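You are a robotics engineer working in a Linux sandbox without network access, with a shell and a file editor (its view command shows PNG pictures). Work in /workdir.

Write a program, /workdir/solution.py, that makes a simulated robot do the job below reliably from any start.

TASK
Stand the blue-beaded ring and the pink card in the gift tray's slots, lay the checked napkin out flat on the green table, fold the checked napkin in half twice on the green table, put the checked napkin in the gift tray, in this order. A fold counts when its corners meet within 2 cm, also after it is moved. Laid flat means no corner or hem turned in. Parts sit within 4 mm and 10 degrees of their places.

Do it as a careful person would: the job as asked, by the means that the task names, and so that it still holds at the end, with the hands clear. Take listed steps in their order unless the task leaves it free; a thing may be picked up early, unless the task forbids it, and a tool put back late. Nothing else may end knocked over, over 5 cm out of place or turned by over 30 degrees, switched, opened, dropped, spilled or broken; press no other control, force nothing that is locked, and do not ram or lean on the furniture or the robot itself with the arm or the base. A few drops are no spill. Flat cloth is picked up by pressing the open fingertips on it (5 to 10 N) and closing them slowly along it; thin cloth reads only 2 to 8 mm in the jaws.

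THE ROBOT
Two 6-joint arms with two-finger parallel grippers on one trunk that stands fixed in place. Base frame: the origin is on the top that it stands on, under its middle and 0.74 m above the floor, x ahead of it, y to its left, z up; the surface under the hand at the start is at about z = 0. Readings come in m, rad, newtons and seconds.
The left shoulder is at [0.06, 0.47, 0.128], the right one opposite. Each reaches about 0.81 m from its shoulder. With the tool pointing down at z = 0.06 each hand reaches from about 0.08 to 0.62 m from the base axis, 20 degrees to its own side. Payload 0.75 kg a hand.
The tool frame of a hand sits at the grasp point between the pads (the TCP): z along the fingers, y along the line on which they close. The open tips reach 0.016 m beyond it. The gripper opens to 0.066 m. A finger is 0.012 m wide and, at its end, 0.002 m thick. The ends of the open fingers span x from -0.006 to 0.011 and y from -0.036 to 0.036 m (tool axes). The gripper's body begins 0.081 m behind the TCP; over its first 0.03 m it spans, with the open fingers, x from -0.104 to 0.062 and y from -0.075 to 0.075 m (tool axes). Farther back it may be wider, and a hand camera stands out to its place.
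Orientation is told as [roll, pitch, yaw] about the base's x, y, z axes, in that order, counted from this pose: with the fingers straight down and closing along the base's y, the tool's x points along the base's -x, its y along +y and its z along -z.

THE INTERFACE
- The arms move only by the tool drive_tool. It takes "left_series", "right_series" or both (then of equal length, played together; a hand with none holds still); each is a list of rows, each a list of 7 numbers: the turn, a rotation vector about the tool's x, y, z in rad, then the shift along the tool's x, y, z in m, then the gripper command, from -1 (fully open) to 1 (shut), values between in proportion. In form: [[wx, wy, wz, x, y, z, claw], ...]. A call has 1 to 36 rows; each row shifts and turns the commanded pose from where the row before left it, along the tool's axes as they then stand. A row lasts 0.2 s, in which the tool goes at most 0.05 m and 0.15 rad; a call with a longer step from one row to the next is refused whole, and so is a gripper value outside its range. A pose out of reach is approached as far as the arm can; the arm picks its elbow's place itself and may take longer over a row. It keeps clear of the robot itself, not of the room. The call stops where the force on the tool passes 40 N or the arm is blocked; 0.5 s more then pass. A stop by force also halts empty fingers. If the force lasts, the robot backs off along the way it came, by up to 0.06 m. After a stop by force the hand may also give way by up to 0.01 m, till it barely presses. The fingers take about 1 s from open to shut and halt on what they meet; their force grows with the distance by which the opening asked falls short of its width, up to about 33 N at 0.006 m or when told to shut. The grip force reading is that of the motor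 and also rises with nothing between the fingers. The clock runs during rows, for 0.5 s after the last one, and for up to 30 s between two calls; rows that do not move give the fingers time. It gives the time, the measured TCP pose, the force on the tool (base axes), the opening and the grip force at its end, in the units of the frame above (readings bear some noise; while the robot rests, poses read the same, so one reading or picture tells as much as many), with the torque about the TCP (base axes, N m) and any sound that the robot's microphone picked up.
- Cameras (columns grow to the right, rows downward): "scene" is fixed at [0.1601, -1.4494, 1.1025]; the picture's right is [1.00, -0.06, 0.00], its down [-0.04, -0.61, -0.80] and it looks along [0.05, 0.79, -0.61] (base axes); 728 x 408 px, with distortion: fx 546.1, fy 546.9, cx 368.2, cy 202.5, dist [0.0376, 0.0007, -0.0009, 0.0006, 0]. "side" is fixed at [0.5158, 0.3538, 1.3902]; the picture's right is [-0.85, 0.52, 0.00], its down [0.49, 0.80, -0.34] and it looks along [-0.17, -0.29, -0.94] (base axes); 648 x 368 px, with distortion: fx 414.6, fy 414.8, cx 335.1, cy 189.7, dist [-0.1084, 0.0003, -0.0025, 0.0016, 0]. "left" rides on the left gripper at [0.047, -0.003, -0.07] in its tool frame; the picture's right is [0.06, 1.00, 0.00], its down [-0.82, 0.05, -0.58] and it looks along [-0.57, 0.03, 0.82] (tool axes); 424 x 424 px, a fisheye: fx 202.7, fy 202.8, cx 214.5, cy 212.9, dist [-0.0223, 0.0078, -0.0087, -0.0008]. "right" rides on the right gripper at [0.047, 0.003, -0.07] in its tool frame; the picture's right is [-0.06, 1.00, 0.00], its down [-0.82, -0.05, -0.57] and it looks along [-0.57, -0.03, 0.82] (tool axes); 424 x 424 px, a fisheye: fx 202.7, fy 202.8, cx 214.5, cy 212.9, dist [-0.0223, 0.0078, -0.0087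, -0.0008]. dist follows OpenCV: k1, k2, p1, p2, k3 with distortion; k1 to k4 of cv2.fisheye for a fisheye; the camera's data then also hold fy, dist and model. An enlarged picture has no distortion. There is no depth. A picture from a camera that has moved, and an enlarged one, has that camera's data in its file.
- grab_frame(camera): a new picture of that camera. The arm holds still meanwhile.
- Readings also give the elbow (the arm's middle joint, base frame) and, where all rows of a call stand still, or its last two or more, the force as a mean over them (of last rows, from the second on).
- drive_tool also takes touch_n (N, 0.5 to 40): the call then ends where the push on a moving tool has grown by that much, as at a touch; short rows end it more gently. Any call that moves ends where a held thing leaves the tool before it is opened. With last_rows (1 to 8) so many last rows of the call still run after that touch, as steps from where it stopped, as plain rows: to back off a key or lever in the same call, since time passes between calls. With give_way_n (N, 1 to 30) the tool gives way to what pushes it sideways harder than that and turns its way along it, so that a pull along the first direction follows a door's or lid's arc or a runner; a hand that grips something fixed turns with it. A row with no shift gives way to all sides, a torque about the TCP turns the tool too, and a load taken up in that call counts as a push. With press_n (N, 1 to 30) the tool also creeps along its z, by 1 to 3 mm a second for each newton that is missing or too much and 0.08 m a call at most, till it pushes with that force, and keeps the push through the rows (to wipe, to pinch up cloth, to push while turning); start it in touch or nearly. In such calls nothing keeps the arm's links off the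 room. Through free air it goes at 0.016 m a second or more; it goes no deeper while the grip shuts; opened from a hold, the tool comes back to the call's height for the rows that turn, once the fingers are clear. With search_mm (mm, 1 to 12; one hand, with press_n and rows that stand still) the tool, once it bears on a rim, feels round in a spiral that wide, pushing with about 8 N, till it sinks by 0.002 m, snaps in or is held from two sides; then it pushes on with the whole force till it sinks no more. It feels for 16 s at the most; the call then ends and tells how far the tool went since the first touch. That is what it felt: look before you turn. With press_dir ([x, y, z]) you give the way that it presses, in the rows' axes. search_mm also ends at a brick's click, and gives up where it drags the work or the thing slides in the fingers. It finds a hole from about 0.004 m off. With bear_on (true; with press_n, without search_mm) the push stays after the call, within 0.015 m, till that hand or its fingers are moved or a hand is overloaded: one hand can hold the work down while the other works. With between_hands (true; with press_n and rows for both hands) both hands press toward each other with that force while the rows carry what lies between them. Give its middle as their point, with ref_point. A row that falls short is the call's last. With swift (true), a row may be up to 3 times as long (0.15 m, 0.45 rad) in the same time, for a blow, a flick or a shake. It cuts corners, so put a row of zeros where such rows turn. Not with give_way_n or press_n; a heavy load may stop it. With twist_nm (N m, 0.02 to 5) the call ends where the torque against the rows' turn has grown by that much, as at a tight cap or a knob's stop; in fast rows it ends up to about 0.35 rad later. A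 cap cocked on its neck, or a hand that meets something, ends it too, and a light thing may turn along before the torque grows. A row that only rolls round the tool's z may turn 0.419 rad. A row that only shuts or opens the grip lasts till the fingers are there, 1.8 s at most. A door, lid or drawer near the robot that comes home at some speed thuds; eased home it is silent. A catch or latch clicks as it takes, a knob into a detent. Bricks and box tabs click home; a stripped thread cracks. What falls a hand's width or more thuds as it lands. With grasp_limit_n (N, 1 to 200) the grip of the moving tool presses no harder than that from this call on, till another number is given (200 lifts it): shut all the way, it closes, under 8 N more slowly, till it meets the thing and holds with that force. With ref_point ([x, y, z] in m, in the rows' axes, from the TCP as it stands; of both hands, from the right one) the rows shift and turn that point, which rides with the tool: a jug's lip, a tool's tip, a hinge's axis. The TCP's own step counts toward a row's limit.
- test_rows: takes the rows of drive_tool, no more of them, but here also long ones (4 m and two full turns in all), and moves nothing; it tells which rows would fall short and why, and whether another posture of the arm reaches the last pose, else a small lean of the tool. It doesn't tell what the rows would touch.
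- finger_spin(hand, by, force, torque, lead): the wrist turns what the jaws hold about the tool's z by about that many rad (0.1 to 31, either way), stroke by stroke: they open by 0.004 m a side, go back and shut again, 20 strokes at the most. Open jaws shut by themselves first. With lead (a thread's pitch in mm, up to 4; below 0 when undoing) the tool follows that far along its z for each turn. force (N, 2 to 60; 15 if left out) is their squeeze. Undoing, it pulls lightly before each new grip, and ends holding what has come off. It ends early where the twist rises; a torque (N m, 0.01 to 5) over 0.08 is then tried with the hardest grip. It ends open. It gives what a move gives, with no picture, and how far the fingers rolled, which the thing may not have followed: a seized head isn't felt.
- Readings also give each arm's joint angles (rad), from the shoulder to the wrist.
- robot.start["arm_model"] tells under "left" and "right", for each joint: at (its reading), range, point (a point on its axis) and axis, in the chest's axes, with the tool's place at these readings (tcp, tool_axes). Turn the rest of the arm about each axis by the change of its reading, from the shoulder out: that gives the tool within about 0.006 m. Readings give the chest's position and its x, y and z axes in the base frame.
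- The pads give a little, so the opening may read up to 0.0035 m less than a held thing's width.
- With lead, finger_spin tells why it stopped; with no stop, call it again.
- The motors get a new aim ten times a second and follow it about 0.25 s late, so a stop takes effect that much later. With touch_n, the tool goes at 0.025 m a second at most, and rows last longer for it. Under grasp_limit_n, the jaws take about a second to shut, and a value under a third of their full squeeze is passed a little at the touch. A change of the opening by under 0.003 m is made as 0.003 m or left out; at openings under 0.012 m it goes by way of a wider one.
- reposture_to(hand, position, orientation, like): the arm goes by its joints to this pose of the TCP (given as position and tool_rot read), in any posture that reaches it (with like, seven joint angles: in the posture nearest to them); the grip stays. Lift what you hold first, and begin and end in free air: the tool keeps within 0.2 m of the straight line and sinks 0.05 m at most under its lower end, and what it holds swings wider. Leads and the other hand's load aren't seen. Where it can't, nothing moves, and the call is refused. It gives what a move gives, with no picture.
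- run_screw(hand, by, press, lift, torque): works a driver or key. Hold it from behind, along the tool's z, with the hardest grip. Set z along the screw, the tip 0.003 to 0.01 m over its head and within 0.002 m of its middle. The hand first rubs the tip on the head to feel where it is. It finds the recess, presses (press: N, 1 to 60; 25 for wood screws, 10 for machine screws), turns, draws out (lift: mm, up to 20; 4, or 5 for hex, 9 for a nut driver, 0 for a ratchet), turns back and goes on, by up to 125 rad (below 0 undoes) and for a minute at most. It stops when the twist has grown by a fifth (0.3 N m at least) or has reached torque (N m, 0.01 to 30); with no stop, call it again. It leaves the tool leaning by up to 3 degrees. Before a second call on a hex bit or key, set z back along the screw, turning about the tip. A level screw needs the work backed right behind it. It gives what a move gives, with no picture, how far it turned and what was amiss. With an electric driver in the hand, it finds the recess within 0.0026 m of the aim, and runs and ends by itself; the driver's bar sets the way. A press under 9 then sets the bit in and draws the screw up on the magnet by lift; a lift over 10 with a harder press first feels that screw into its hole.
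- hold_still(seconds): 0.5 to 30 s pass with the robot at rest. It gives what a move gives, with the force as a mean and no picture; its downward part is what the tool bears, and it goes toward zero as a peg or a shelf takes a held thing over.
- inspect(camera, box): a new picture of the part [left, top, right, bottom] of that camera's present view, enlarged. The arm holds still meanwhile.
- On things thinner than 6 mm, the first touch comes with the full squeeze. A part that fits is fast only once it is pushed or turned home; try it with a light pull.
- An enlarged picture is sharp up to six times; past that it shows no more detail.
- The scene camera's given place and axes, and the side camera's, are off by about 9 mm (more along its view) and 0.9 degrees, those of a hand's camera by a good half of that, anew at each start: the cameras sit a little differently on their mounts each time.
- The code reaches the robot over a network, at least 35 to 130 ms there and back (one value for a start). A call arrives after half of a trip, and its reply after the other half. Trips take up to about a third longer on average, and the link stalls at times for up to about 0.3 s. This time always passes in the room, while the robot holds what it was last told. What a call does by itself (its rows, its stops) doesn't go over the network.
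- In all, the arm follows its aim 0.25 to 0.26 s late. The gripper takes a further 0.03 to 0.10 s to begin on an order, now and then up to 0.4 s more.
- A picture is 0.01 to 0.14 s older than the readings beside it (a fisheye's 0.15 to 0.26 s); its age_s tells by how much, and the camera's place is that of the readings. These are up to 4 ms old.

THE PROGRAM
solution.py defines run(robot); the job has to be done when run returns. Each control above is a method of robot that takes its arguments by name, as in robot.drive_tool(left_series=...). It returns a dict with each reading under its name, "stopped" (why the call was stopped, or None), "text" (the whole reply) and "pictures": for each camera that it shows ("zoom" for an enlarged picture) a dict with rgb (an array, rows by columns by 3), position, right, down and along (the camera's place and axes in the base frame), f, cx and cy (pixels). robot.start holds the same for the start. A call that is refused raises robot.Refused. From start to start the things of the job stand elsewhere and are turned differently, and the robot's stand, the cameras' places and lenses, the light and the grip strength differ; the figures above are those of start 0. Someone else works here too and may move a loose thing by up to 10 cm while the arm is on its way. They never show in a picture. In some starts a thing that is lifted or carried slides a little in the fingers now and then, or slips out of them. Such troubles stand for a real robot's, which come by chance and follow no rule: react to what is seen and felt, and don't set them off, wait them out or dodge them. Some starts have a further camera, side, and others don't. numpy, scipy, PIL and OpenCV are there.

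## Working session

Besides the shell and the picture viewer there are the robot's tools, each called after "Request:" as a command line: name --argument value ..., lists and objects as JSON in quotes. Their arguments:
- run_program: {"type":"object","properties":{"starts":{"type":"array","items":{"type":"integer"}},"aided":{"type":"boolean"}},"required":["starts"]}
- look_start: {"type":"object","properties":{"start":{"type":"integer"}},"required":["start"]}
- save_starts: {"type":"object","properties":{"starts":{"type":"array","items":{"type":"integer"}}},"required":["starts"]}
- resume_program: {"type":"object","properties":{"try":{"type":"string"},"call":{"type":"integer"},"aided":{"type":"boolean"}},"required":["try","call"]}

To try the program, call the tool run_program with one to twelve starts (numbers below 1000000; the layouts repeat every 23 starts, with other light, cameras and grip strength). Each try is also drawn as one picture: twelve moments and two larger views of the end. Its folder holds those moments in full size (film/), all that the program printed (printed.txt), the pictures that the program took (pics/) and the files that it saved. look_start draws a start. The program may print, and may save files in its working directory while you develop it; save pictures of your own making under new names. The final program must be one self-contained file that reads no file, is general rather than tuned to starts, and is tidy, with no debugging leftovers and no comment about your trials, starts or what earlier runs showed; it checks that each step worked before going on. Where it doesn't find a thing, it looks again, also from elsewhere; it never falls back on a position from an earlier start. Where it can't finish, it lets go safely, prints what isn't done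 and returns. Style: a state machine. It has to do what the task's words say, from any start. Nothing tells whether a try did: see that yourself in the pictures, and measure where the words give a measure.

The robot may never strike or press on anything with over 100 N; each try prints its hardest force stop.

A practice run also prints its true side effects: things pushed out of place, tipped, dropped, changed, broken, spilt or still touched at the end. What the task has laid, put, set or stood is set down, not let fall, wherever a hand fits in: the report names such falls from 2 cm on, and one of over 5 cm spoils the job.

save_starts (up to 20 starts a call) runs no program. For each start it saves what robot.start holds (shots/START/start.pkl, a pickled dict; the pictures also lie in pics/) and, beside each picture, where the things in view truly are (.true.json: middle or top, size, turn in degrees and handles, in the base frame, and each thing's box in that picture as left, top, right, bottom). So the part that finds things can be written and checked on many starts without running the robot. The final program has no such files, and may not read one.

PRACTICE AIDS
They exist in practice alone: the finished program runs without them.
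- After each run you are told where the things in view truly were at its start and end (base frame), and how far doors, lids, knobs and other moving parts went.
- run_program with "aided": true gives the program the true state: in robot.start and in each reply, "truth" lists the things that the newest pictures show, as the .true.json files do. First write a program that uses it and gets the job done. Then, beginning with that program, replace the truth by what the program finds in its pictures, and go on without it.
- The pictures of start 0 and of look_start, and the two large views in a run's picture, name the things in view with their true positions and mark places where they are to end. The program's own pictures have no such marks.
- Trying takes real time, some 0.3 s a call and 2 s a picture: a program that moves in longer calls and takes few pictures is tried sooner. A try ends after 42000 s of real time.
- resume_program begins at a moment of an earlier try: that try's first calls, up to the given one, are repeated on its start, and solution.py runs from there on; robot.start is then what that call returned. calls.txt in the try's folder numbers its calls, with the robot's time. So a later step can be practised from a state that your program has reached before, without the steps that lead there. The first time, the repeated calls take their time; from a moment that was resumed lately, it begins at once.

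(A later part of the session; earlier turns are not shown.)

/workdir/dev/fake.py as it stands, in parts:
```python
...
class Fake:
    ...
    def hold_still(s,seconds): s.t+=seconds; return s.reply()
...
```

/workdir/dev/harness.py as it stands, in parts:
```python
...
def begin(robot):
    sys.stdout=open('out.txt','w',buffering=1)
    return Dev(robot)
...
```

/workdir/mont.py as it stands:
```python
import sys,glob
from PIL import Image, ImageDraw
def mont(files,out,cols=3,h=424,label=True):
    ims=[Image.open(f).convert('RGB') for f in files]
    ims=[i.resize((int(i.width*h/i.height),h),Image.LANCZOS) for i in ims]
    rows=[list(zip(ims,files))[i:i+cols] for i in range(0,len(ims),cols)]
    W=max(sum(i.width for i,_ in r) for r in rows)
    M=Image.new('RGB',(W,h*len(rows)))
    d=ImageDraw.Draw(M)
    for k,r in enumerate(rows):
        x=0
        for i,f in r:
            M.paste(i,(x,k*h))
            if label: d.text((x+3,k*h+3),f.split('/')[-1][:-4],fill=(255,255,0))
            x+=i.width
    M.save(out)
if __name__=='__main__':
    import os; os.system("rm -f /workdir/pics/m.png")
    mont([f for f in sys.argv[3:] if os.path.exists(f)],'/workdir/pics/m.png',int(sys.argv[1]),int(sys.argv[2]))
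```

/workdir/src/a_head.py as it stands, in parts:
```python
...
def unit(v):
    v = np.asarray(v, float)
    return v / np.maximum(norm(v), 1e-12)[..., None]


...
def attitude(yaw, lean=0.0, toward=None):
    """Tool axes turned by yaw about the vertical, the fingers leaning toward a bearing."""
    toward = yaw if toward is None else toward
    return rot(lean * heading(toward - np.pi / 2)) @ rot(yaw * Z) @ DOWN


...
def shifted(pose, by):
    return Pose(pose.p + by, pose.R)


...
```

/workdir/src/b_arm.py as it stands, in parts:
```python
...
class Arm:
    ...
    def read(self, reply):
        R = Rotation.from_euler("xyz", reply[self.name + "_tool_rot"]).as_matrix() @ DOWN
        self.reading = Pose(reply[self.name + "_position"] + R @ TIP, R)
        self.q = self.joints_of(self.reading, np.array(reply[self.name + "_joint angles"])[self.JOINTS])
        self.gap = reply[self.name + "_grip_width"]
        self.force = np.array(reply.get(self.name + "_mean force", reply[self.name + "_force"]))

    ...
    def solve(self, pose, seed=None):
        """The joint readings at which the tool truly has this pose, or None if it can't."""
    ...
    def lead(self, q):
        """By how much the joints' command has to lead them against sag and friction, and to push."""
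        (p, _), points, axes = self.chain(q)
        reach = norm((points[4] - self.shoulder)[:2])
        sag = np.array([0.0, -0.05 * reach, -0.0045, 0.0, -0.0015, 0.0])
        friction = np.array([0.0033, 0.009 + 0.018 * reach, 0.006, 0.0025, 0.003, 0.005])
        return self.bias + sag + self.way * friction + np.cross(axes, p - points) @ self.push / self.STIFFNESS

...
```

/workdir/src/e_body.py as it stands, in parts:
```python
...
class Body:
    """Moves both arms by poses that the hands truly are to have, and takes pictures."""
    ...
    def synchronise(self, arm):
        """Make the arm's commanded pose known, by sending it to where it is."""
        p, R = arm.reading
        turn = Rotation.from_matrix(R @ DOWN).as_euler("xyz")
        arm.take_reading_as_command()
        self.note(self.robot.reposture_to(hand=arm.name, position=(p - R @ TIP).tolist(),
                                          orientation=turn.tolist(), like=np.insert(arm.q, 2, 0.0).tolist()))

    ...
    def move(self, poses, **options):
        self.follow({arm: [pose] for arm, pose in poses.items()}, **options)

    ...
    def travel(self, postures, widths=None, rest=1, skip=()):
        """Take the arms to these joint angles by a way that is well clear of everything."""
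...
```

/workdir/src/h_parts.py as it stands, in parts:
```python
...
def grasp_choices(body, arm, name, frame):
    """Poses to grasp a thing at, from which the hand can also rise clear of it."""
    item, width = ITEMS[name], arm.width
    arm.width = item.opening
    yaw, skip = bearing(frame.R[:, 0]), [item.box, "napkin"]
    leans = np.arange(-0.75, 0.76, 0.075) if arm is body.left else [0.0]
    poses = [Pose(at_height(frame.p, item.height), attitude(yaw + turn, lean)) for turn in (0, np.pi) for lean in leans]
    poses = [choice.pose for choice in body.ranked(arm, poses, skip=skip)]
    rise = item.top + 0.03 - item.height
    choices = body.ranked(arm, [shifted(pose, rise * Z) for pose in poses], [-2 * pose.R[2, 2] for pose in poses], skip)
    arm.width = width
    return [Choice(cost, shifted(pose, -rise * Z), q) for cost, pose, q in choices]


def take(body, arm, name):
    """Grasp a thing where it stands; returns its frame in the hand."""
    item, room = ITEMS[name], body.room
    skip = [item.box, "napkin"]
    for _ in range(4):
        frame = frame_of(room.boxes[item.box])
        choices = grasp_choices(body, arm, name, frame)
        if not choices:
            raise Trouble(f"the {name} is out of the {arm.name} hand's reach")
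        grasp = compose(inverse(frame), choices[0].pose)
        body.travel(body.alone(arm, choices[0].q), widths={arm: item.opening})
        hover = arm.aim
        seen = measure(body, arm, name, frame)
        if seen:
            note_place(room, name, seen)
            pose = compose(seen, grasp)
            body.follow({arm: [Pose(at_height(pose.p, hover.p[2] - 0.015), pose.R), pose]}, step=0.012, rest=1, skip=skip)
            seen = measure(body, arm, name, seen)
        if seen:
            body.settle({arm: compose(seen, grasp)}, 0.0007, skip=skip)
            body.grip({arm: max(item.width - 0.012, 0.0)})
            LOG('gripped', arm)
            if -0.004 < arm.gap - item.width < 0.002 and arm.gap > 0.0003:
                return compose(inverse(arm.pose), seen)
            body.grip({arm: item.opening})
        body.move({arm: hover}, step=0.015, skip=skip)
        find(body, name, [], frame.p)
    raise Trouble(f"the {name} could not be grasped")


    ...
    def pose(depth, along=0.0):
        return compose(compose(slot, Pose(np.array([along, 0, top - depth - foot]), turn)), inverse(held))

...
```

```bash
cd /workdir; for k in 0 8 14 20; do echo "== $k"; cut -c1-170 runs/024_start$k/out.txt | grep -v 'best\|CHECK'; done; for k in 2 5 6 11; do echo "== $k"; grep 'FAIL\|!!\|try\| in \|home\|hover\|grip' runs/024_start$k/out.txt | cut -c1-200; done
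```

```text
== 0
[-0.0079  0.7487  0.5776  0.0782  0.6752] [ 0.334  -0.3855 -0.0056] 0.2150627175455163
 found [350.  44.   0.] [  0.   0. 155.] ring [344  49  38] y157 t0
 found [268. 398.   0.] [ 0.  0. 90.] full stand [260 402  13] y-91 t0
 found [328. 140.   0.] [ 0.  0. 65.] block [322 143  15] y-116 t0
 36 fit l ring [356.2  41.7  -0.8] [  0.    0.  158.3] q0.47 m0.60 | ring [344  49  38] y157 t0
 38 fit l ring [354.5  42.8   1.1] [ -0.    0.  157.9] q0.53 m0.26 | ring [344  49  38] y157 t0
 42 gripped 0.0566 lean 43
 46 down [258.7  -9.6   0.3] [  0.3   0.6 158. ]
 50 fit r ring [257.6  -8.5   0.8] [  0.  -0. 157.] q0.91 m0.13 | ring [250  -5  38] y157 t0
 52 fit r ring [256.1  -9.4   0.1] [  0.   -0.  156.8] q0.76 m0.26 | ring [250  -5  38] y157 t0
 56 gripped 0.0558 lean 0
 58 fit r slot [-0.4  0.2  0.8] [0.  0.  0.3] q0.24 m0.20 | ring [ 455 -322   84] y90 t1
 58 fit r in hand [-0.7 -1.   1. ] [-0.2  0.2  0.2] q0.69 m0.09 | ring [ 455 -322   84] y90 t1
 61 hover [0.1 0.1 3.8] [-0.1 -0.  -0. ] [2. 0. 2.] | ring [ 453 -320   73] y90 t1
 63 try [-0.8  0.5 -8.4] [ 0.3 -0.  -0.2] [0. 0. 2.] | ring [ 453 -320   61] y90 t0
 64 in [-0.8  0.5 -8.4] [ 0.3 -0.  -0.2] [0. 0. 2.] | ring [ 453 -320   61] y90 t0
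 69 home [ -0.8   1.4 -18.7] [ 0.5  0.  -0.2] [ 0.  1. 12.] | ring [ 452 -321   51] y90 t0
 73 fit l full stand [271.  398.1   1.1] [ 0.  -0.  88.8] q1.00 m0.09 | full stand [260 402  13] y-91 t0
 75 fit l full stand [271.9 397.8  -0.5] [ 0.  -0.  88.8] q1.00 m0.18 | full stand [260 402  13] y-91 t0
 79 gripped 0.0296 lean 43
 83 down [257.7  -9.1  -0.2] [ 0.1  0.1 -0.1]
 87 fit r card [255.2  -7.8   0.7] [-0.  -0.  -0.7] q0.91 m0.14 | card [249  -4  38] y180 t0
 89 fit r card [255.   -9.2  -1.6] [ 0. -0. -1.] q0.78 m0.14 | card [249  -4  38] y180 t0
 93 gripped 0.0004 lean 1
FAIL Trouble('no free way to carry it') plan_carry:139<carry:149<slot_in:187<run:13
== 8
[0.002  0.7488 0.6321 0.0788 0.623 ] [ 0.3361 -0.329   0.0027] 0.20405505696764942
 found [134. 290.   0.] [ 0.  0. 50.] ring [132 288  38] y-132 t0
 found [246. 392.   0.] [ 0.  0. 90.] full stand [244 390  13] y-93 t0
 found [214. 278.   0.] [ 0.  0. 90.] block [210 275  15] y-90 t0
 28 fit l ring [134.3 293.3   3.9] [-0.  -0.  48.1] q0.95 m0.05 | ring [132 288  38] y-132 t0
 30 fit l ring [134.  294.1   4.3] [-0.  -0.  47.5] q0.50 m0.21 | ring [132 288  38] y-132 t0
 34 gripped 0.0563 lean 43
 38 down [260.2  -6.6   2.6] [   0.6   -0.1 -135.6]
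 42 fit r ring [263.4  -9.    0.7] [   0.     0.  -133.1] q0.93 m0.07 | ring [259 -11  38] y47 t0
 44 fit r ring [263.1  -9.9   0.1] [  -0.     0.  -133.2] q0.96 m0.16 | ring [259 -11  38] y47 t0
 48 gripped 0.0567 lean 0
 50 fit r slot [11.2 -2.   0.5] [-0.   0.  -3.6] q0.22 m0.96 | ring [ 457 -272   87] y96 t0
 50 fit r in hand [ 0.3  1.  -0.8] [-0.2 -0.2  6.3] q0.77 m0.05 | ring [ 457 -272   87] y96 t0
 54 hover [0.3 1.3 4.5] [ 0.2 -0.1 -0.2] [-7. -3. -2.] | ring [ 456 -271   72] y96 t0
 56 try [0.1 1.6 1.8] [0.9 0.4 0.2] [-1. -0. 21.] | ring [ 456 -271   69] y96 t1
 58 try [-0.7  3.   1.9] [1.1 0.3 0.1] [-10.  -7.  12.] | ring [ 457 -270   69] y96 t1
 60 try [-1.   3.   1.8] [1.3 0.5 0.2] [ 4.  3. 10.] | ring [ 457 -270   69] y96 t1
 62 try [-1.1  3.4  2.1] [1.2 0.  0.3] [-7. -7. 11.] | ring [ 457 -270   69] y96 t1
 64 in [-2.   3.7  1.7] [1.6 0.8 0.3] [5. 5. 8.] | ring [ 457 -270   69] y97 t2
 68 fit l full stand [242.2 393.3   4.2] [-0.   0.  87.7] q0.91 m0.06 | full stand [244 390  13] y-93 t0
 70 fit l full stand [241.  392.6   3.8] [-0.   0.  87.5] q0.50 m0.08 | full stand [244 390  13] y-93 t0
 74 gripped 0.0297 lean 39
 78 down [261.6  -8.1   1.4] [-0.2 -0.4 45. ]
 82 fit r card [264.4  -9.7   0.6] [ 0.  -0.  44.2] q1.00 m0.16 | card [260 -11  38] y-136 t0
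 84 fit r card [264.  -10.1   0.4] [ 0.  -0.  44.4] q0.78 m0.14 | card [260 -11  38] y-136 t0
 88 gripped 0.0003 lean 1
 96 fit r card [263.9  -9.7   0.2] [ 0.  -0.  44.7] q0.88 m0.13 | card [260 -11  38] y-136 t0
 98 fit r card [264.   -9.8   0.4] [ 0.  -0.  44.7] q0.72 m0.19 | card [260 -11  38] y-136 t0
 102 gripped 0.0003 lean 0
 110 fit r card [264.1  -9.5   0.6] [ 0.  -0.  44.8] q0.91 m0.15 | card [261 -12  38] y-136 t2
 112 fit r card [263.7 -10.2  -0.2] [ 0.  -0.  44.5] q0.72 m0.19 | card [261 -12  38] y-136 t2
 116 gripped 0.0003 lean 0
 124 fit r card [261.   -6.6   0.4] [ 0.  -0.  45.3] q0.88 m0.16 | card [258  -9  38] y-135 t0
 126 fit r card [261.3  -7.1   0.3] [ 0.  -0.  45.1] q0.75 m0.18 | card [258  -9  38] y-135 t0
 130 gripped 0.0003 lean 0
FAIL Trouble('the card could not be grasped') take:122<run:13
== 14
[0.0011 0.7414 0.6342 0.0891 0.6205] [ 0.3307 -0.3296  0.0028] 0.18223767221246007
 found [120. 284.   0.] [ 0.  0. 65.] ring [122 279  38] y-109 t0
 found [300. 462.   0.] [ 0.  0. 90.] full stand [304 461  13] y-98 t0
 found [210. 282.   0.] [ 0.  0. 90.] block [210 275  15] y-90 t0
 30 fit l ring [122.  283.6   2.3] [-0.  -0.  70.8] q0.61 m0.05 | ring [122 279  38] y-109 t0
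 32 fit l ring [121.7 284.    1.3] [-0.   0.  70.8] q0.59 m0.18 | ring [122 279  38] y-109 t0
 36 gripped 0.0564 lean 43
 40 down [256.8  -8.6   2.9] [   0.3    0.5 -136. ]
 44 fit r ring [257.7 -12.5   0.9] [  -0.     0.  -132.6] q0.85 m0.06 | ring [259 -13  38] y47 t0
 46 fit r ring [258.6 -12.7   0.4] [  -0.     0.  -132.6] q0.91 m0.20 | ring [259 -13  38] y47 t0
 50 gripped 0.0564 lean 1
   !! 51 ['stopped in row 8 (right hand): the held thing left the tool; the commanded pose is now the measured one']
FAIL Stopped('stopped in row 8 (right hand): the held thing left the tool; the commanded pose is now the measured one') play:109<run:128<carry:149<slot_in:187<run:9
== 20
[-0.0004  0.7431  0.632   0.0816  0.6204] [ 0.333  -0.3293  0.0016] 0.18477991094628385
 found [266. 112.   0.] [ 0.  0. 65.] ring [265 112  38] y-115 t0
 found [196. 386.   0.] [ 0.  0. 55.] full stand [186 387  13] y-125 t0
 found [262. 206.   0.] [ 0.  0. 70.] block [258 202  15] y-109 t0
 28 fit l ring [265.8 111.6   2.5] [ 0.   0.  64.2] q0.73 m0.16 | ring [265 112  38] y-115 t0
 30 fit l ring [266.6 110.9   0.5] [ 0.   0.  64.1] q0.87 m0.08 | ring [265 112  38] y-115 t0
 34 gripped 0.0561 lean 43
 39 down [260.2  -7.4  -0.2] [ 0.5 -0.4 45.1]
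 43 fit r ring [260.8  -6.4   0.9] [ 0.   0.  45.5] q0.94 m0.13 | ring [260  -8  38] y-135 t0
 45 fit r ring [260.6  -6.8   0.5] [ 0.   0.  45.5] q0.89 m0.11 | ring [260  -8  38] y-135 t0
 49 gripped 0.0555 lean 1
 51 fit r slot [0.2 0.2 0.5] [ 0. -0.  0.] q0.39 m0.07 | ring [ 451 -270   86] y-90 t2
 51 fit r in hand [-1.3 -0.3  0.3] [-2.   0.5  0.1] q0.72 m0.07 | ring [ 451 -270   86] y-90 t2
 55 hover [-0.8 -0.2  3.2] [-0.   0.1 -0.4] [-4. -2. -5.] | ring [ 452 -271   73] y-90 t2
 57 try [ 0.9 -0.3 -7.7] [-0.2 -0.3  0.1] [-0.  1.  4.] | ring [ 452 -270   61] y-90 t2
 58 in [ 0.9 -0.3 -7.7] [-0.2 -0.3  0.1] [-0.  1.  4.] | ring [ 452 -270   61] y-90 t2
 63 home [  0.6   0.4 -18.5] [-0.  -0.1  0.1] [ 2.  1. 14.] | ring [ 451 -270   51] y-90 t2
 67 fit l full stand [188.6 389.9   2. ] [-0.   0.  54.4] q0.99 m0.15 | full stand [186 387  13] y-125 t0
   !! 68 ["left hand out of reach, approached as far as the arm can: row 6 (row 6: the arm would meet the robot's body; short by 0.012 m and 0.0 rad)"]
FAIL Stopped('a row fell short') play:109<run:128<follow:132<take:111<bring:177<run:11
== 2
 34 gripped 0.0565 lean 43
 49 gripped 0.0554 lean 0
 51 fit r in hand [-0.1 -0.9  0.7] [-0.6 -0.3  0.1] q0.74 m0.11 | ring [ 455 -269   82] y-90 t1
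 55 hover [ 0.4 -1.4  3.2] [-0.  -0.1 -0. ] [-3. -2. -4.] | ring [ 451 -271   73] y-90 t1
 57 try [-0.8  0.6 -3.3] [0.4 0.2 0. ] [2. 1. 2.] | ring [ 453 -270   66] y-90 t0
 59 try [-2.1  1.1 -4.3] [ 0.6  0.2 -0.4] [-4. -3. -1.] | ring [ 453 -268   65] y-91 t0
 61 try [ 0.4  0.3 -6.2] [0.4 0.3 0.2] [ 9.  5. -0.] | ring [ 452 -271   63] y-90 t1
 63 try [-2.8  0.2 -5.1] [ 0.7  0.2 -0.2] [-7. -5. -2.] | ring [ 452 -267   64] y-90 t0
 65 in [ 1.3  0.3 -6.4] [0.5 0.1 0.1] [ 8.  5. -0.] | ring [ 452 -272   63] y-90 t0
 75 gripped 0.0299 lean 43
 89 gripped 0.0002 lean 0
 103 gripped 0.0002 lean 0
 117 gripped 0.0002 lean 1
 131 gripped 0.0004 lean 0
FAIL Trouble('no free way to carry it') plan_carry:139<carry:149<slot_in:187<run:13
== 5
FAIL Trouble('the ring could not be grasped') take:122<bring:177<run:7
== 6
 33 gripped 0.0564 lean 43
 49 gripped 0.0566 lean 0
 51 fit r in hand [-0.6  0.4  0.6] [ 0.3  0.6 -0.1] q0.74 m0.07 | ring [ 451 -273   83] y90 t1
 55 hover [-0.6  1.5  1.5] [0.4 0.1 0. ] [ 9.  4. -1.] | ring [ 451 -271   71] y90 t1
 57 try [ 0.4 -0.7 -6.7] [-0.4  0.   0.2] [1. 2. 3.] | ring [ 453 -270   63] y90 t0
 59 try [ 1.  -0.9 -8.1] [-0.3  0.1  0.2] [-3. -3.  2.] | ring [ 453 -269   62] y90 t0
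 60 in [ 1.  -0.9 -8.1] [-0.3  0.1  0.2] [-3. -3.  2.] | ring [ 453 -269   62] y90 t0
 70 home [ -0.5   0.1 -19. ] [-0.2  0.1  0.3] [-0.  1.  9.] | ring [ 452 -270   51] y90 t0
 80 gripped 0.0299 lean 43
 94 gripped 0.0002 lean 0
 108 gripped 0.0002 lean 0
 122 gripped 0.0002 lean 0
 136 gripped 0.0003 lean 0
FAIL Trouble('the card could not be grasped') take:122<run:13
== 11
 42 gripped 0.0566 lean 43
 55 gripped 0.0557 lean 1
 57 fit r in hand [ 0.4 -1.5  0.8] [ 0.4 -0.3  0.1] q0.68 m0.08 | ring [ 454 -271   86] y-89 t1
 61 hover [ 0.3 -0.6  2.9] [-0.2 -0.  -0.1] [ 1.  1. -3.] | ring [ 451 -269   72] y-90 t0
 63 try [ 1.   0.  -7.8] [-0.1  0.4  0.2] [1. 0. 9.] | ring [ 452 -269   62] y-90 t2
 64 in [ 1.   0.  -7.8] [-0.1  0.4  0.2] [1. 0. 9.] | ring [ 452 -269   62] y-90 t2
 69 home [  6.1   1.1 -13.8] [ 0.3  0.1 -0.2] [ 0. -6. 12.] | ring [ 453 -271   57] y-90 t9
 79 gripped 0.03 lean 43
 93 gripped 0.0003 lean 1
 107 gripped 0.0003 lean 0
 121 gripped 0.0003 lean 1
 135 gripped 0.0003 lean 0
FAIL Trouble('the card could not be grasped') take:122<run:13
```

```bash
cd /workdir; tail -5 runs/024_start14/calls.txt | cut -c1-300; cat runs/024_start14/printed.txt | head; ls runs/024_start14/film; python mont.py 5 400 runs/024_start14/v/*right.png runs/024_start8/v/04*.png runs/024_start8/v/05*.png runs/024_start8/v/030*.png runs/024_start5/v/0[23]*.png runs/024_start11/v/057*.png runs/024_start0/v/089*.png runs/024_start0/v/03*.png
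```

```text
48 82.6 s drive_tool
49 83.7 s drive_tool
50 84.7 s drive_tool
51 87.4 s drive_tool
52 88.3 s reposture_to
00_0s.png
01_8s.png
02_14s.png
03_28s.png
04_35s.png
05_47s.png
06_55s.png
07_61s.png
08_68s.png
09_80s.png
10_87s.png
11_88s.png
```

View /workdir/pics/m.png

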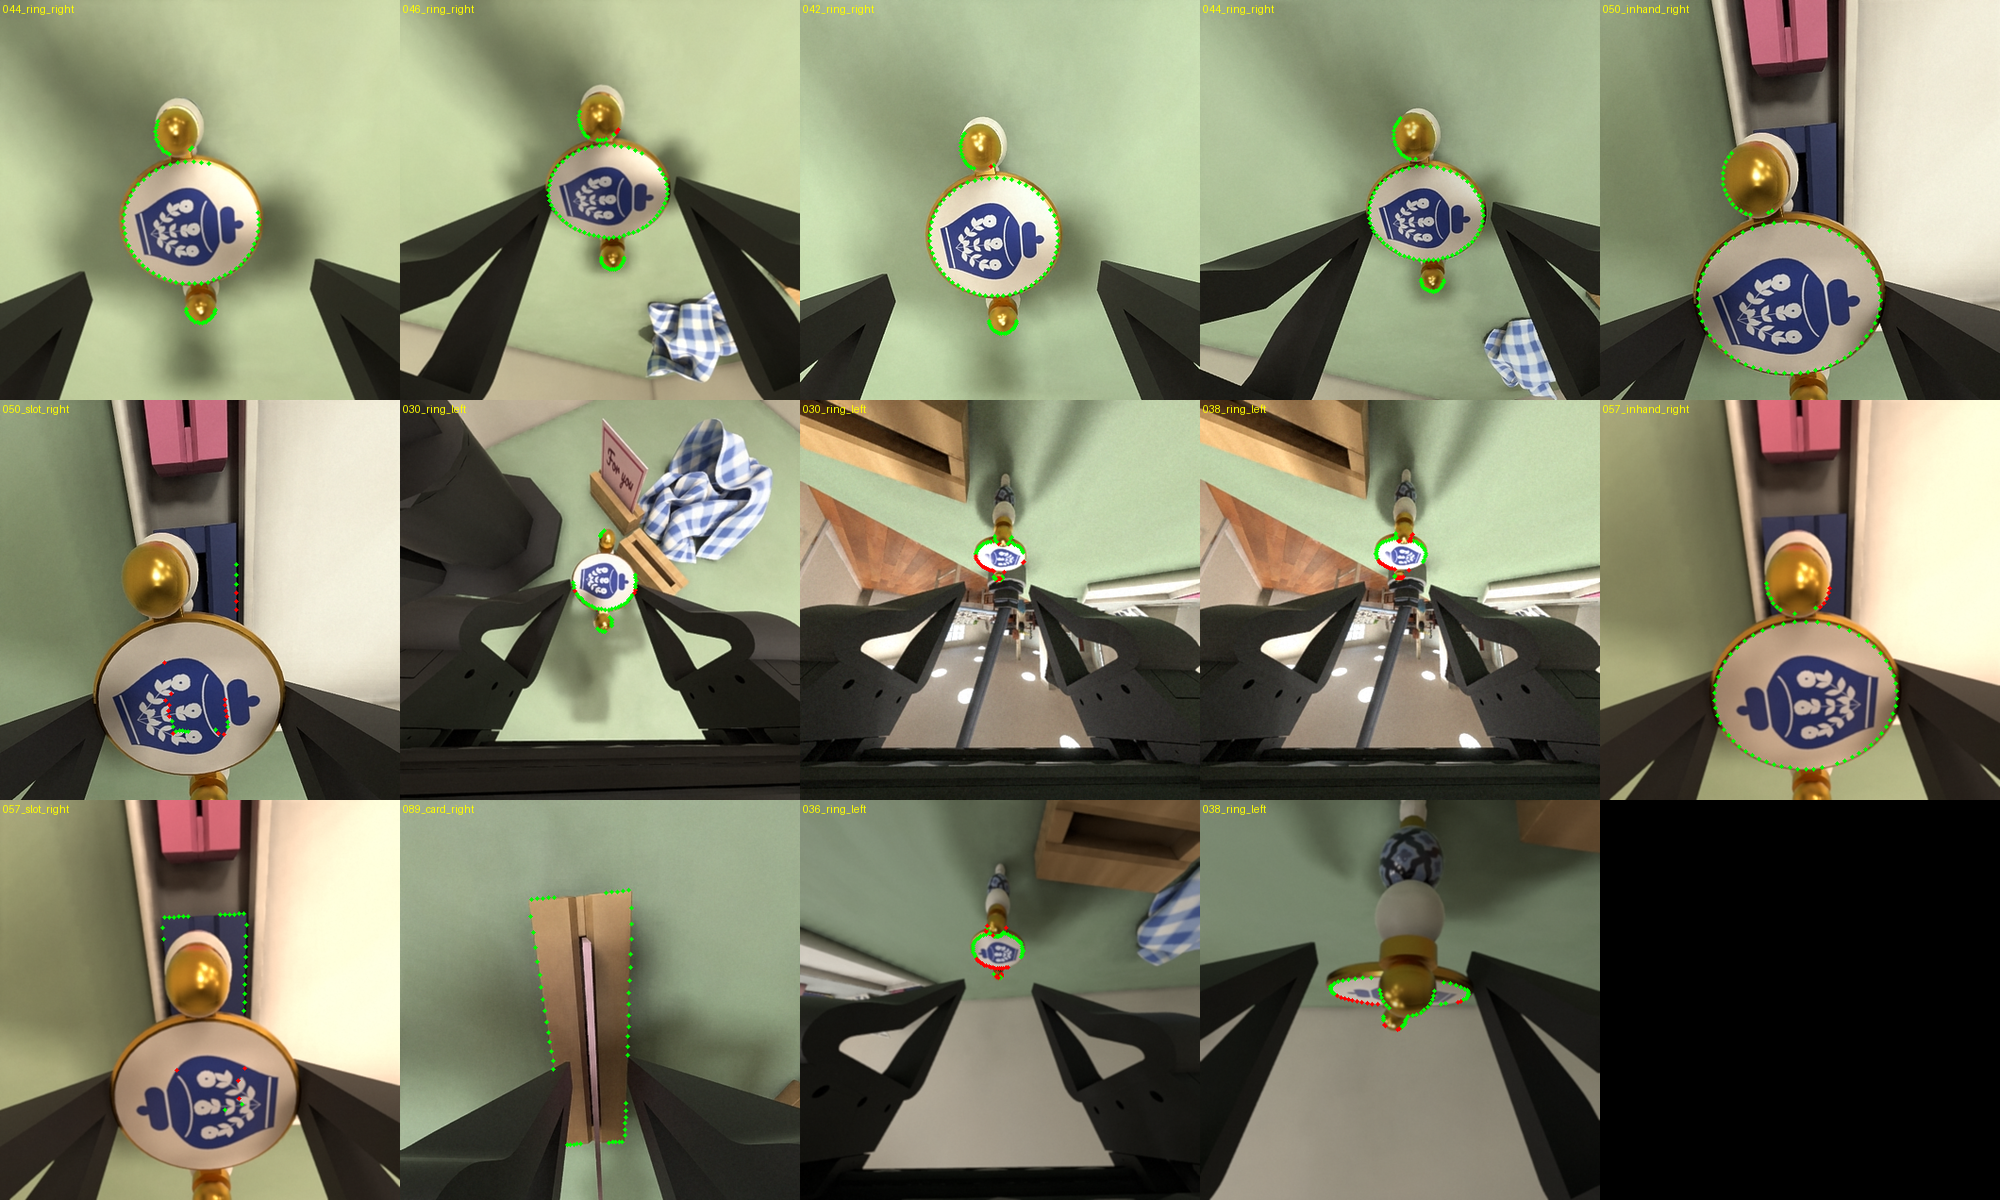

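View /workdir/runs/024_start14/film.png

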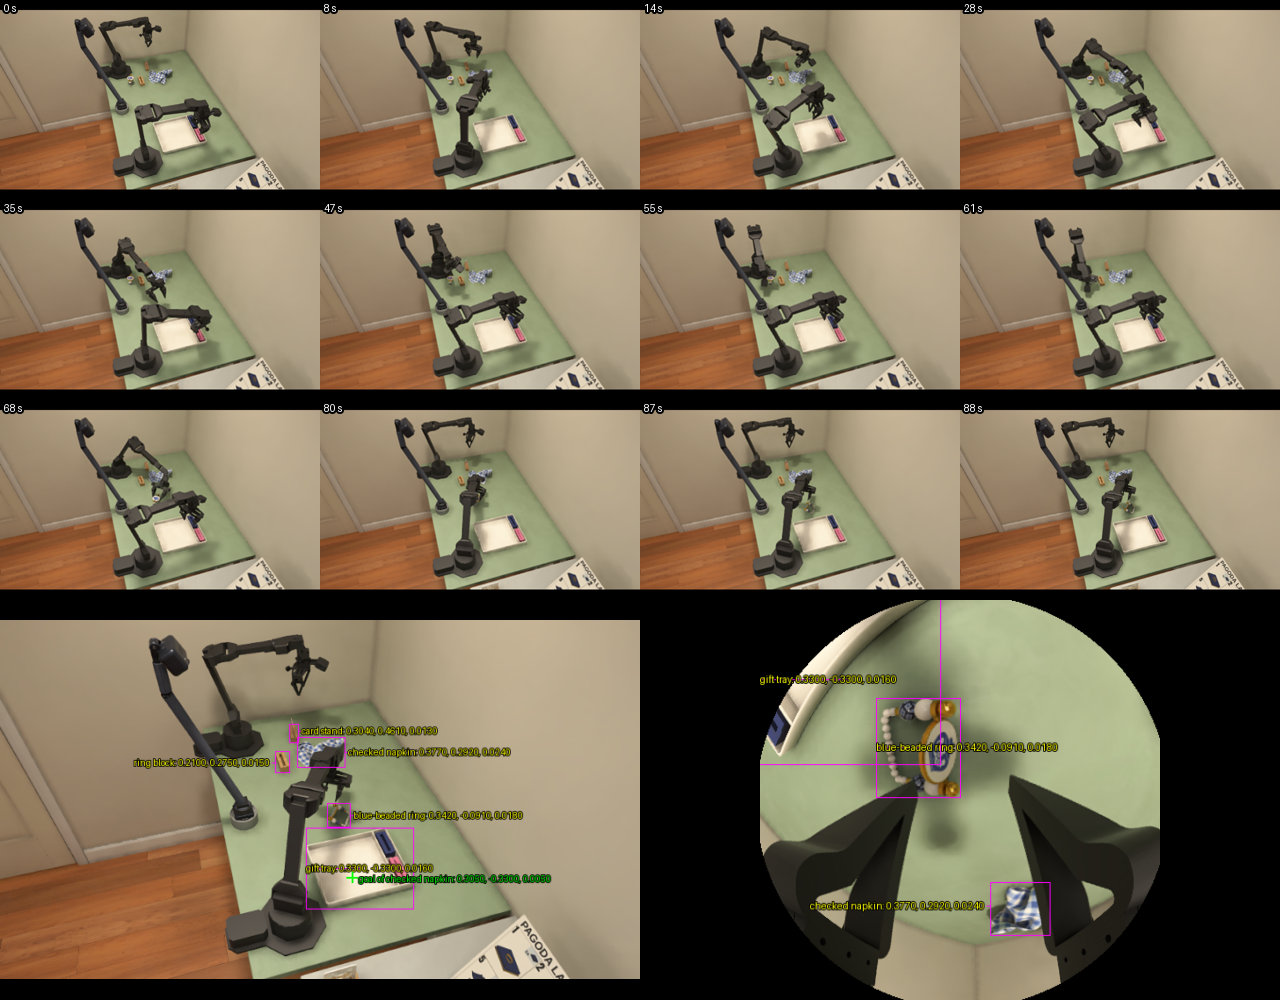

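```bash
cd /workdir; cat dev/fric.py; python - <<'E'
s=open('src/h_parts.py').read()
s=s.replace("[-2 * pose.R[2, 2] for pose in poses]","[4 * pose.R[2, 2] for pose in poses]").replace("np.arange(-0.75, 0.76, 0.075)","np.arange(-0.6, 0.61, 0.075)")
s=s.replace(" and arm.gap > 0.0003:",":")
open('src/h_parts.py','w').write(s)
E
cat > solution.py <<'E'
import sys; sys.path.insert(0,'/workdir/dev')
from parts import *
@guarded
def run(robot):
    d=begin(robot); b=d.body=Body(d); L,R=b.arms
    for a in b.arms: b.synchronise(a)
    rec=[]; rng=np.random.default_rng(1)
    Arm.learn=lambda s:None
    def note(tag,rows):
        for a in b.arms: rec.append((a.name,tag,rows,d.t,a.goal.copy(),a.lead(a.goal),a.way.copy(),a.q.copy()))
    for c in ((0.45,0.3,0.1),(0.26,0.12,0.12),(0.36,0.25,0.16)):
        P={a:Pose(np.array(c)*[1,a.side,1],attitude(-a.side*1.0)) for a in b.arms}
        b.travel({a:a.solve(P[a]) for a in b.arms}); note('travel',0)
        for size,step,rest in [(0.02,0.012,1),(0.002,0.038,1),(0.002,0.038,1),(0.001,0.038,1),(0.001,0.038,3),(0.005,0.003,1),(0.005,0.001,1),(0.002,0.038,0),(0.001,0.038,1),(0.01,0.012,1),(0.003,0.038,1),(0.001,0.038,1)]:
            v=size*unit(rng.normal(size=3)); b.move({a:shifted(a.aim,v) for a in b.arms},step=step,rest=rest); note('move%g'%size,rest)
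        for k in range(2):
            b.note(d.hold_still(seconds=1.0)); note('hold',0)
        for k in range(4):
            b.move({a:shifted(a.aim,-0.001*Z) for a in b.arms},rest=1); note('down',1)
    pickle.dump(rec,open('rec.pkl','wb'))
E
```

```text
import sys,pickle,glob
sys.path[:0]=['/workdir/src','/workdir/dev']
import numpy as np
from e_body import *
np.set_printoptions(precision=1,suppress=True,linewidth=200)
for run in sys.argv[1:]:
    n,start,T,b,obj=pickle.load(open(run+'/calib.pkl','rb'))
    M=pickle.load(open(run+'/moves.pkl','rb'))
    for a in b.arms:
        print(run,a.name)
        for m in M:
            m=m[a.name]
            if not m['moved']: continue
            told,_=a.invert(m['cmd'],m['goal'])
            P,pts,ax=a.chain(m['q'])
            r=[norm((p-a.shoulder)[:2]) for p in(pts[2],pts[4],P.p)]
            print(m['rows'],np.round(r,2).tolist(),m['way'].round(1),(told-m['q'])*1e3,m['F'])
```

Request:
run_program --starts '[2,6,20]'

```text
start 2: the program ran to its end; ended at 75 s after 59 calls; force stops 0; side effects: none; picture: runs/025_start2/film.png
truly, at the start (base frame, m): blue-beaded ring middle [0.136, 0.321, 0.038], turned 77.0 degrees; pink card middle [0.299, 0.45, 0.038], turned -67.0 degrees; checked napkin middle [0.389, 0.274, 0.025], its own corners [[0.283, 0.302, 0.005], [0.357, 0.209, 0.001], [0.349, 0.209, 0.018], [0.477, 0.369, 0.001]], 22% lying open; green table top [0.33, 0.005, 0.0], turned -90.0 degrees; gift tray top [0.305, -0.33, 0.005], turned -90.0 degrees; gift tray middle [0.33, -0.33, 0.016], turned -90.0 degrees; card stand middle [0.3, 0.45, 0.013], turned -67.0 degrees; ring block middle [0.21, 0.275, 0.015], turned -90.0 degrees; fretwork pane middle [0.142, -0.7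, 0.053], turned 0.0 degrees; fretwork pane middle [0.142, -0.75, 0.053], turned 0.0 degrees; pink votive middle [0.28, -0.85, 0.03], turned -90.0 degrees; pane block middle [0.142, -0.775, 0.013], turned -90.0 degrees; fretwork pane middle [0.142, -0.8, 0.053], turned 0.0 degrees
truly, at the end (base frame, m): blue-beaded ring middle [0.136, 0.321, 0.038], turned 77.0 degrees; pink card middle [0.299, 0.45, 0.038], turned -67.0 degrees; checked napkin middle [0.389, 0.274, 0.025], its own corners [[0.283, 0.302, 0.005], [0.357, 0.209, 0.001], [0.349, 0.209, 0.018], [0.477, 0.369, 0.001]], 22% lying open; green table top [0.33, 0.005, 0.0], turned -90.0 degrees; gift tray top [0.305, -0.33, 0.005], turned -90.0 degrees; gift tray middle [0.33, -0.33, 0.016], turned -90.0 degrees; ring block middle [0.21, 0.275, 0.015], turned -90.0 degrees; card stand middle [0.3, 0.45, 0.013], turned -67.0 degrees

start 6: the program ran to its end; ended at 73 s after 59 calls; force stops 0; side effects: none; picture: runs/025_start6/film.png
truly, at the start (base frame, m): blue-beaded ring middle [0.127, 0.292, 0.038], turned 159.0 degrees; pink card middle [0.236, 0.428, 0.038], turned -68.0 degrees; checked napkin middle [0.408, 0.293, 0.024], its own corners [[0.302, 0.297, 0.009], [0.389, 0.221, 0.001], [0.391, 0.221, 0.019], [0.433, 0.418, 0.003]], 19% lying open; green table top [0.33, 0.005, 0.0], turned -90.0 degrees; gift tray top [0.305, -0.33, 0.005], turned -90.0 degrees; card stand middle [0.237, 0.429, 0.013], turned -68.0 degrees; ring block middle [0.21, 0.275, 0.015], turned -90.0 degrees; gift tray middle [0.33, -0.33, 0.016], turned -90.0 degrees
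truly, at the end (base frame, m): blue-beaded ring middle [0.127, 0.292, 0.038], turned 159.0 degrees; pink card middle [0.236, 0.428, 0.038], turned -68.0 degrees; checked napkin middle [0.408, 0.293, 0.024], its own corners [[0.302, 0.297, 0.009], [0.389, 0.221, 0.001], [0.391, 0.221, 0.019], [0.433, 0.418, 0.003]], 19% lying open; green table top [0.33, 0.005, 0.0], turned -90.0 degrees; gift tray top [0.305, -0.33, 0.005], turned -90.0 degrees; gift tray middle [0.33, -0.33, 0.016], turned -90.0 degrees; ring block middle [0.21, 0.275, 0.015], turned -90.0 degrees; card stand middle [0.237, 0.429, 0.013], turned -68.0 degrees

start 20: the program ran to its end; ended at 70 s after 59 calls; force stops 0; side effects: none; picture: runs/025_start20/film.png
truly, at the start (base frame, m): blue-beaded ring middle [0.265, 0.112, 0.038], turned -115.0 degrees; pink card middle [0.185, 0.388, 0.038], turned -125.0 degrees; checked napkin middle [0.418, 0.386, 0.022], its own corners [[0.31, 0.443, 0.001], [0.369, 0.322, 0.001], [0.394, 0.283, 0.025], [0.525, 0.456, 0.001]], 26% lying open; green table top [0.33, 0.005, 0.0], turned -90.0 degrees; gift tray top [0.305, -0.33, 0.005], turned -90.0 degrees; gift tray middle [0.33, -0.33, 0.016], turned -90.0 degrees; ring block middle [0.258, 0.202, 0.015], turned -109.0 degrees; card stand middle [0.186, 0.387, 0.013], turned -125.0 degrees; fretwork pane middle [0.142, -0.7, 0.053], turned 0.0 degrees; fretwork pane middle [0.142, -0.75, 0.053], turned 0.0 degrees; pink votive middle [0.28, -0.85, 0.03], turned -90.0 degrees; pane block middle [0.142, -0.775, 0.013], turned -90.0 degrees; fretwork pane middle [0.142, -0.8, 0.053], turned 0.0 degrees
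truly, at the end (base frame, m): blue-beaded ring middle [0.265, 0.112, 0.038], turned -115.0 degrees; pink card middle [0.185, 0.388, 0.038], turned -125.0 degrees; checked napkin middle [0.418, 0.386, 0.022], its own corners [[0.31, 0.443, 0.001], [0.369, 0.322, 0.001], [0.394, 0.283, 0.025], [0.525, 0.456, 0.001]], 26% lying open; green table top [0.33, 0.005, 0.0], turned -90.0 degrees; gift tray top [0.305, -0.33, 0.005], turned -90.0 degrees; gift tray middle [0.33, -0.33, 0.016], turned -90.0 degrees; ring block middle [0.258, 0.202, 0.015], turned -109.0 degrees; card stand middle [0.186, 0.387, 0.013], turned -125.0 degrees
```

```bash
cd /workdir; python - <<'E'
import pickle,numpy as np
np.set_printoptions(precision=1,suppress=True,linewidth=220,formatter={'float':lambda v:'%5.1f'%v})
for k,arm,n in ((6,'right',38),(2,'right',19)):
    rec=[r for r in pickle.load(open(f'runs/025_start{k}/rec.pkl','rb')) if r[0]==arm][:n]; prev=None
    print(k,arm,'dgoal | way | cmd-q | dq  (mrad)')
    for name,tag,rows,t,goal,lead,way,q in rec:
        if prev: print('%-9s %d'%(tag,rows),np.clip((goal-prev[0])*1e3,-99,99)[[0,1,2,4]],way[[0,1,2,4]],((goal+lead-q)*1e3),np.clip((q-prev[1])*1e3,-99,99)[[0,1,2,4]])
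        prev=goal,q
E
```

```text
6 right dgoal | way | cmd-q | dq  (mrad)
move0.02  1 [ 29.1  38.8 -82.3  43.5] [  1.0   1.0  -1.0   1.0] [  3.5  -1.7 -12.1   0.9  -1.8  -0.6] [ 26.9  41.4 -91.0  53.4]
move0.002 1 [  3.8  -3.6   3.6   0.0] [  1.0  -1.0   1.0   1.0] [  3.2 -38.7   2.4   1.3  -5.7   3.0] [  4.1  -0.5   1.1   3.9]
move0.002 1 [  3.9  -2.4   0.8   1.6] [  1.0  -1.0   1.0   1.0] [  3.3 -40.3  -0.7   1.5  -3.1   6.1] [  3.8  -0.8   3.9  -0.9]
move0.001 1 [ -0.4   0.8  -4.2   3.4] [  0.6  -0.2  -1.0   1.0] [  1.0 -25.8 -17.2   2.4   0.5   2.9] [  0.7  -0.7   0.3  -0.2]
move0.001 3 [  0.4  -2.3   5.3  -3.0] [  1.0  -1.0   1.0  -1.0] [  2.1 -41.2  -2.5   1.5  -0.6   4.8] [  0.6   0.1   2.6  -8.0]
move0.005 1 [ -3.8  15.5 -16.1   0.5] [ -1.0   1.0  -1.0  -0.5] [ -1.8  -2.8 -14.8  -0.9   2.3  -1.9] [ -6.6  10.9 -15.8  -0.7]
move0.005 1 [  1.5 -16.4  24.7  -8.3] [  0.5  -1.0   1.0  -1.0] [  3.5 -43.4   1.0   1.4  -5.4   5.4] [  1.1  -9.4  20.9  -2.2]
move0.002 0 [  3.5   0.3  -4.6   4.3] [  1.0  -0.7  -1.0   1.0] [  4.4 -37.8 -16.3   0.6   1.9   5.3] [  4.3  -0.9   0.8   3.0]
move0.001 1 [ -0.4  -3.2   5.0  -1.8] [  0.6  -1.0   1.0  -0.8] [  1.7 -38.3  -3.2   0.9  -1.4   2.0] [  1.1  -7.1   3.9  -3.9]
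move0.01  1 [ 16.7 -21.2  17.4   3.8] [  1.0  -1.0   1.0   1.0] [  3.6 -40.8   0.6   0.9   3.1   4.5] [ 16.0 -18.3  13.6   4.7]
move0.003 1 [ -5.5   6.0  -7.4   1.3] [ -1.0   1.0  -1.0   1.0] [ -3.1  -4.5  -8.4   0.9  -2.6  -5.6] [ -5.5   3.2 -10.3   7.1]
move0.001 1 [ -0.3   2.9  -5.3   2.4] [ -1.0   1.0  -1.0   1.0] [ -3.6  -5.6  -8.5   0.9  -1.4  -6.1] [  0.2   4.0  -5.3   1.3]
hold      0 [  0.0   0.0   0.0   0.0] [ -1.0   1.0  -1.0   1.0] [ -3.2  -6.6  -6.2   0.9  -2.6  -5.7] [ -0.4   1.0  -2.2   1.2]
hold      0 [  0.0   0.0   0.0   0.0] [ -1.0   1.0  -1.0   1.0] [ -2.5  -6.3  -5.8   0.9  -3.5  -5.0] [ -0.7  -0.4  -0.5   0.8]
down      1 [  0.0   0.8   2.2  -3.0] [ -1.0   1.0   1.0  -1.0] [ -2.2  -6.8   0.5   0.4  -2.3  -4.6] [ -0.3   1.3   8.0 -10.2]
down      1 [  0.0   0.8   2.2  -3.0] [ -1.0   1.0   1.0  -1.0] [ -2.1  -5.2  -4.6   0.9   0.3  -4.6] [ -0.1  -0.7   7.3  -5.7]
down      1 [  0.0   0.8   2.2  -3.0] [ -1.0   1.0   1.0  -1.0] [ -1.9  -4.5  -3.3   0.9  -1.7  -4.4] [ -0.2   0.1   0.9  -1.0]
down      1 [  0.0   0.8   2.2  -3.0] [ -1.0   1.0   1.0  -1.0] [ -1.7  -4.6  -2.8   0.4  -1.3  -4.1] [ -0.2   0.9   1.7  -3.5]
travel    0 [ 99.0 -99.0  99.0  -5.3] [  1.0  -1.0   1.0  -1.0] [  1.6 -40.6   3.6   3.8  -2.9  -0.0] [ 99.0 -99.0  99.0  -3.7]
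move0.02  1 [-11.1 -63.2  80.0 -16.8] [ -1.0  -1.0   1.0  -1.0] [ -0.0 -41.7   8.2  -1.3  -4.8  -1.7] [-16.1 -60.8  75.4 -14.8]
move0.002 1 [ -2.6  -3.6   8.2  -4.6] [ -1.0  -1.0   1.0  -1.0] [ -3.3 -41.5   6.6   0.6  -7.4  -5.5] [  0.6  -3.7   9.8  -2.0]
move0.002 1 [ -2.3  -5.4   8.0  -2.5] [ -1.0  -1.0   1.0  -1.0] [ -2.7 -40.1   4.2   0.6  -6.2  -5.0] [ -2.9  -6.7  10.4  -3.7]
move0.001 1 [ -0.3   1.4   1.6  -2.9] [ -1.0   0.4   1.0  -1.0] [ -1.8 -17.3  -1.5  -1.5  -1.6  -1.5] [ -1.3   0.3   7.2  -7.6]
move0.001 3 [ -0.1   2.8  -4.7   1.9] [ -1.0   1.0  -1.0   0.9] [ -0.5  -3.6 -15.9  -1.3   6.9  -0.2] [ -1.4  -0.9  -2.3  -0.8]
move0.005 1 [ 11.6   4.7   0.9  -5.6] [  1.0   1.0  -0.1  -1.0] [  5.0  -0.7  -9.9  -1.2  -0.3   6.7] [ 12.6   1.8   0.4  -4.2]
move0.005 1 [-10.2  -7.0  -0.1   7.2] [ -1.0  -1.0  -0.2   1.0] [ -2.4 -39.0  -9.2   0.6   3.6  -5.6] [ -9.4  -0.6  -1.7   9.3]
move0.002 0 [ -2.5  -4.9   8.2  -3.3] [ -1.0  -1.0   1.0  -1.0] [ -3.3 -35.6  -2.8   0.6  -2.7  -6.5] [ -1.6  -8.2   9.2  -3.0]
move0.001 1 [  0.2   1.7   1.1  -2.8] [ -0.8   0.7   1.0  -1.0] [ -0.1  -6.6  -7.1  -1.3   2.3  -1.4] [ -2.2  -0.6   5.3  -7.8]
move0.01  1 [ 22.8  -6.3  21.7 -15.4] [  1.0  -1.0   1.0  -1.0] [  3.0 -39.9   0.4   0.4  -4.4   2.2] [ 25.5   0.6  14.2  -8.7]
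move0.003 1 [  0.7   6.6   0.7  -7.3] [  1.0   1.0   1.0  -1.0] [  3.7  -2.4  -3.3   0.5  -4.6   2.9] [ -0.0   0.7   4.4  -7.0]
move0.001 1 [  0.8   3.1  -3.4   0.2] [  1.0   1.0  -1.0  -0.8] [  4.1  -2.8 -14.2  -1.4  -2.4   4.8] [  0.4   3.6  -4.4  -1.3]
hold      0 [  0.0   0.0   0.0   0.0] [  1.0   1.0  -1.0  -0.8] [  4.0  -4.0 -12.0  -1.4  -3.5   4.8] [  0.1   1.2  -2.3   1.1]
hold      0 [  0.0   0.0   0.0   0.0] [  1.0   1.0  -1.0  -0.8] [  4.2  -4.1 -11.1  -1.3  -2.3   4.9] [ -0.1   0.1  -0.8  -1.3]
down      1 [ -0.0   1.0   2.2  -3.2] [  1.0   1.0   1.0  -1.0] [  4.0  -2.2  -5.2  -1.3   1.2   4.7] [  0.1  -0.9   8.3  -7.3]
down      1 [ -0.0   1.0   2.2  -3.2] [  1.0   1.0   1.0  -1.0] [  3.9  -1.2  -4.8  -1.2   1.8   3.6] [  0.1  -0.0   1.8  -3.8]
down      1 [ -0.0   1.0   2.2  -3.2] [  1.0   1.0   1.0  -1.0] [  3.8  -0.9  -3.2  -1.2  -0.2   3.5] [  0.1   0.7   0.5  -1.2]
down      1 [ -0.0   1.0   2.1  -3.2] [  1.0   1.0   1.0  -1.0] [  3.5  -1.0  -1.3  -1.1  -1.0   3.1] [  0.3   1.1   0.2  -2.4]
2 right dgoal | way | cmd-q | dq  (mrad)
move0.02  1 [ 29.1  38.8 -82.3  43.5] [  1.0   1.0  -1.0   1.0] [  5.6  -0.7 -17.0  -2.5  -1.9   4.6] [ 34.9  42.3 -86.8  49.5]
move0.002 1 [  3.8  -3.6   3.6   0.0] [  1.0  -1.0   1.0   1.0] [  3.4 -35.9  -4.5  -0.2  -0.9   1.9] [  6.0  -2.3   3.1  -1.0]
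move0.002 1 [  3.9  -2.4   0.8   1.6] [  1.0  -1.0   1.0   1.0] [  3.0 -37.8  -3.4  -0.3  -0.0   1.5] [  4.4  -0.5  -0.3   0.8]
move0.001 1 [ -0.4   0.8  -4.2   3.4] [  0.6  -0.2  -1.0   1.0] [  1.2 -23.6 -17.8  -0.3   1.2  -1.0] [  0.2  -0.4  -1.8   2.2]
move0.001 3 [  0.4  -2.3   5.3  -3.0] [  1.0  -1.0   1.0  -1.0] [  3.2 -40.4   2.7  -2.6  -9.8   2.2] [ -0.3   1.5  -3.3   2.0]
move0.005 1 [ -3.8  15.5 -16.0   0.5] [ -1.0   1.0  -1.0  -0.5] [ -4.3  -1.3 -20.8  -0.5   6.2  -1.2] [ -2.9  10.2  -4.5 -14.0]
move0.005 1 [  1.5 -16.4  24.7  -8.3] [  0.5  -1.0   1.0  -1.0] [  2.8 -41.7  -1.2  -1.0  -1.2   3.6] [ -0.7  -9.7  17.1  -2.4]
move0.002 0 [  3.5   0.3  -4.6   4.3] [  1.0  -0.7  -1.0   1.0] [  5.7 -35.1 -20.6  -2.0   6.0   3.6] [  2.3  -1.9   2.9   3.1]
move0.001 1 [ -0.4  -3.2   5.0  -1.8] [  0.6  -1.0   1.0  -0.8] [  3.2 -40.4  -0.2  -1.9  -3.4   1.5] [  1.0  -2.3  -3.4   2.1]
move0.01  1 [ 16.7 -21.2  17.4   3.8] [  1.0  -1.0   1.0   1.0] [ -0.5 -39.1  -3.3   0.4   4.3  -2.1] [ 21.5 -22.2  20.5   1.5]
move0.003 1 [ -5.6   6.0  -7.4   1.3] [ -1.0   1.0  -1.0   1.0] [ -8.5  -0.5 -18.5   2.2   3.5  -6.0] [ -4.2   1.0  -4.2   2.2]
move0.001 1 [ -0.3   2.9  -5.3   2.4] [ -1.0   1.0  -1.0   1.0] [ -7.6  -0.2 -18.0   3.5   4.5  -5.4] [ -1.2   2.5  -5.8   1.4]
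hold      0 [  0.0   0.0   0.0   0.0] [ -1.0   1.0  -1.0   1.0] [ -7.2  -1.1 -15.6   3.5   3.0  -5.0] [ -0.4   0.9  -2.4   1.5]
hold      0 [  0.0   0.0   0.0   0.0] [ -1.0   1.0  -1.0   1.0] [ -6.7  -2.5 -13.4   3.4   2.3  -4.4] [ -0.5   1.5  -2.2   0.7]
down      1 [  0.0   0.8   2.2  -3.0] [ -1.0   1.0   1.0  -1.0] [ -5.8  -1.7  -1.9   1.7   0.8  -2.2] [ -0.9  -0.0   2.8  -7.6]
down      1 [  0.0   0.8   2.2  -3.0] [ -1.0   1.0   1.0  -1.0] [ -6.0  -4.4   1.1   2.8  -1.2  -4.7] [  0.3   3.5  -0.8  -1.0]
down      1 [  0.0   0.8   2.2  -3.0] [ -1.0   1.0   1.0  -1.0] [ -5.7  -5.1   2.8   2.8  -2.2  -4.4] [ -0.3   1.5   0.5  -2.0]
down      1 [  0.0   0.8   2.2  -3.0] [ -1.0   1.0   1.0  -1.0] [ -4.5  -2.7  -3.5   2.8   1.7  -3.2] [ -1.2  -1.6   8.6  -7.0]
```

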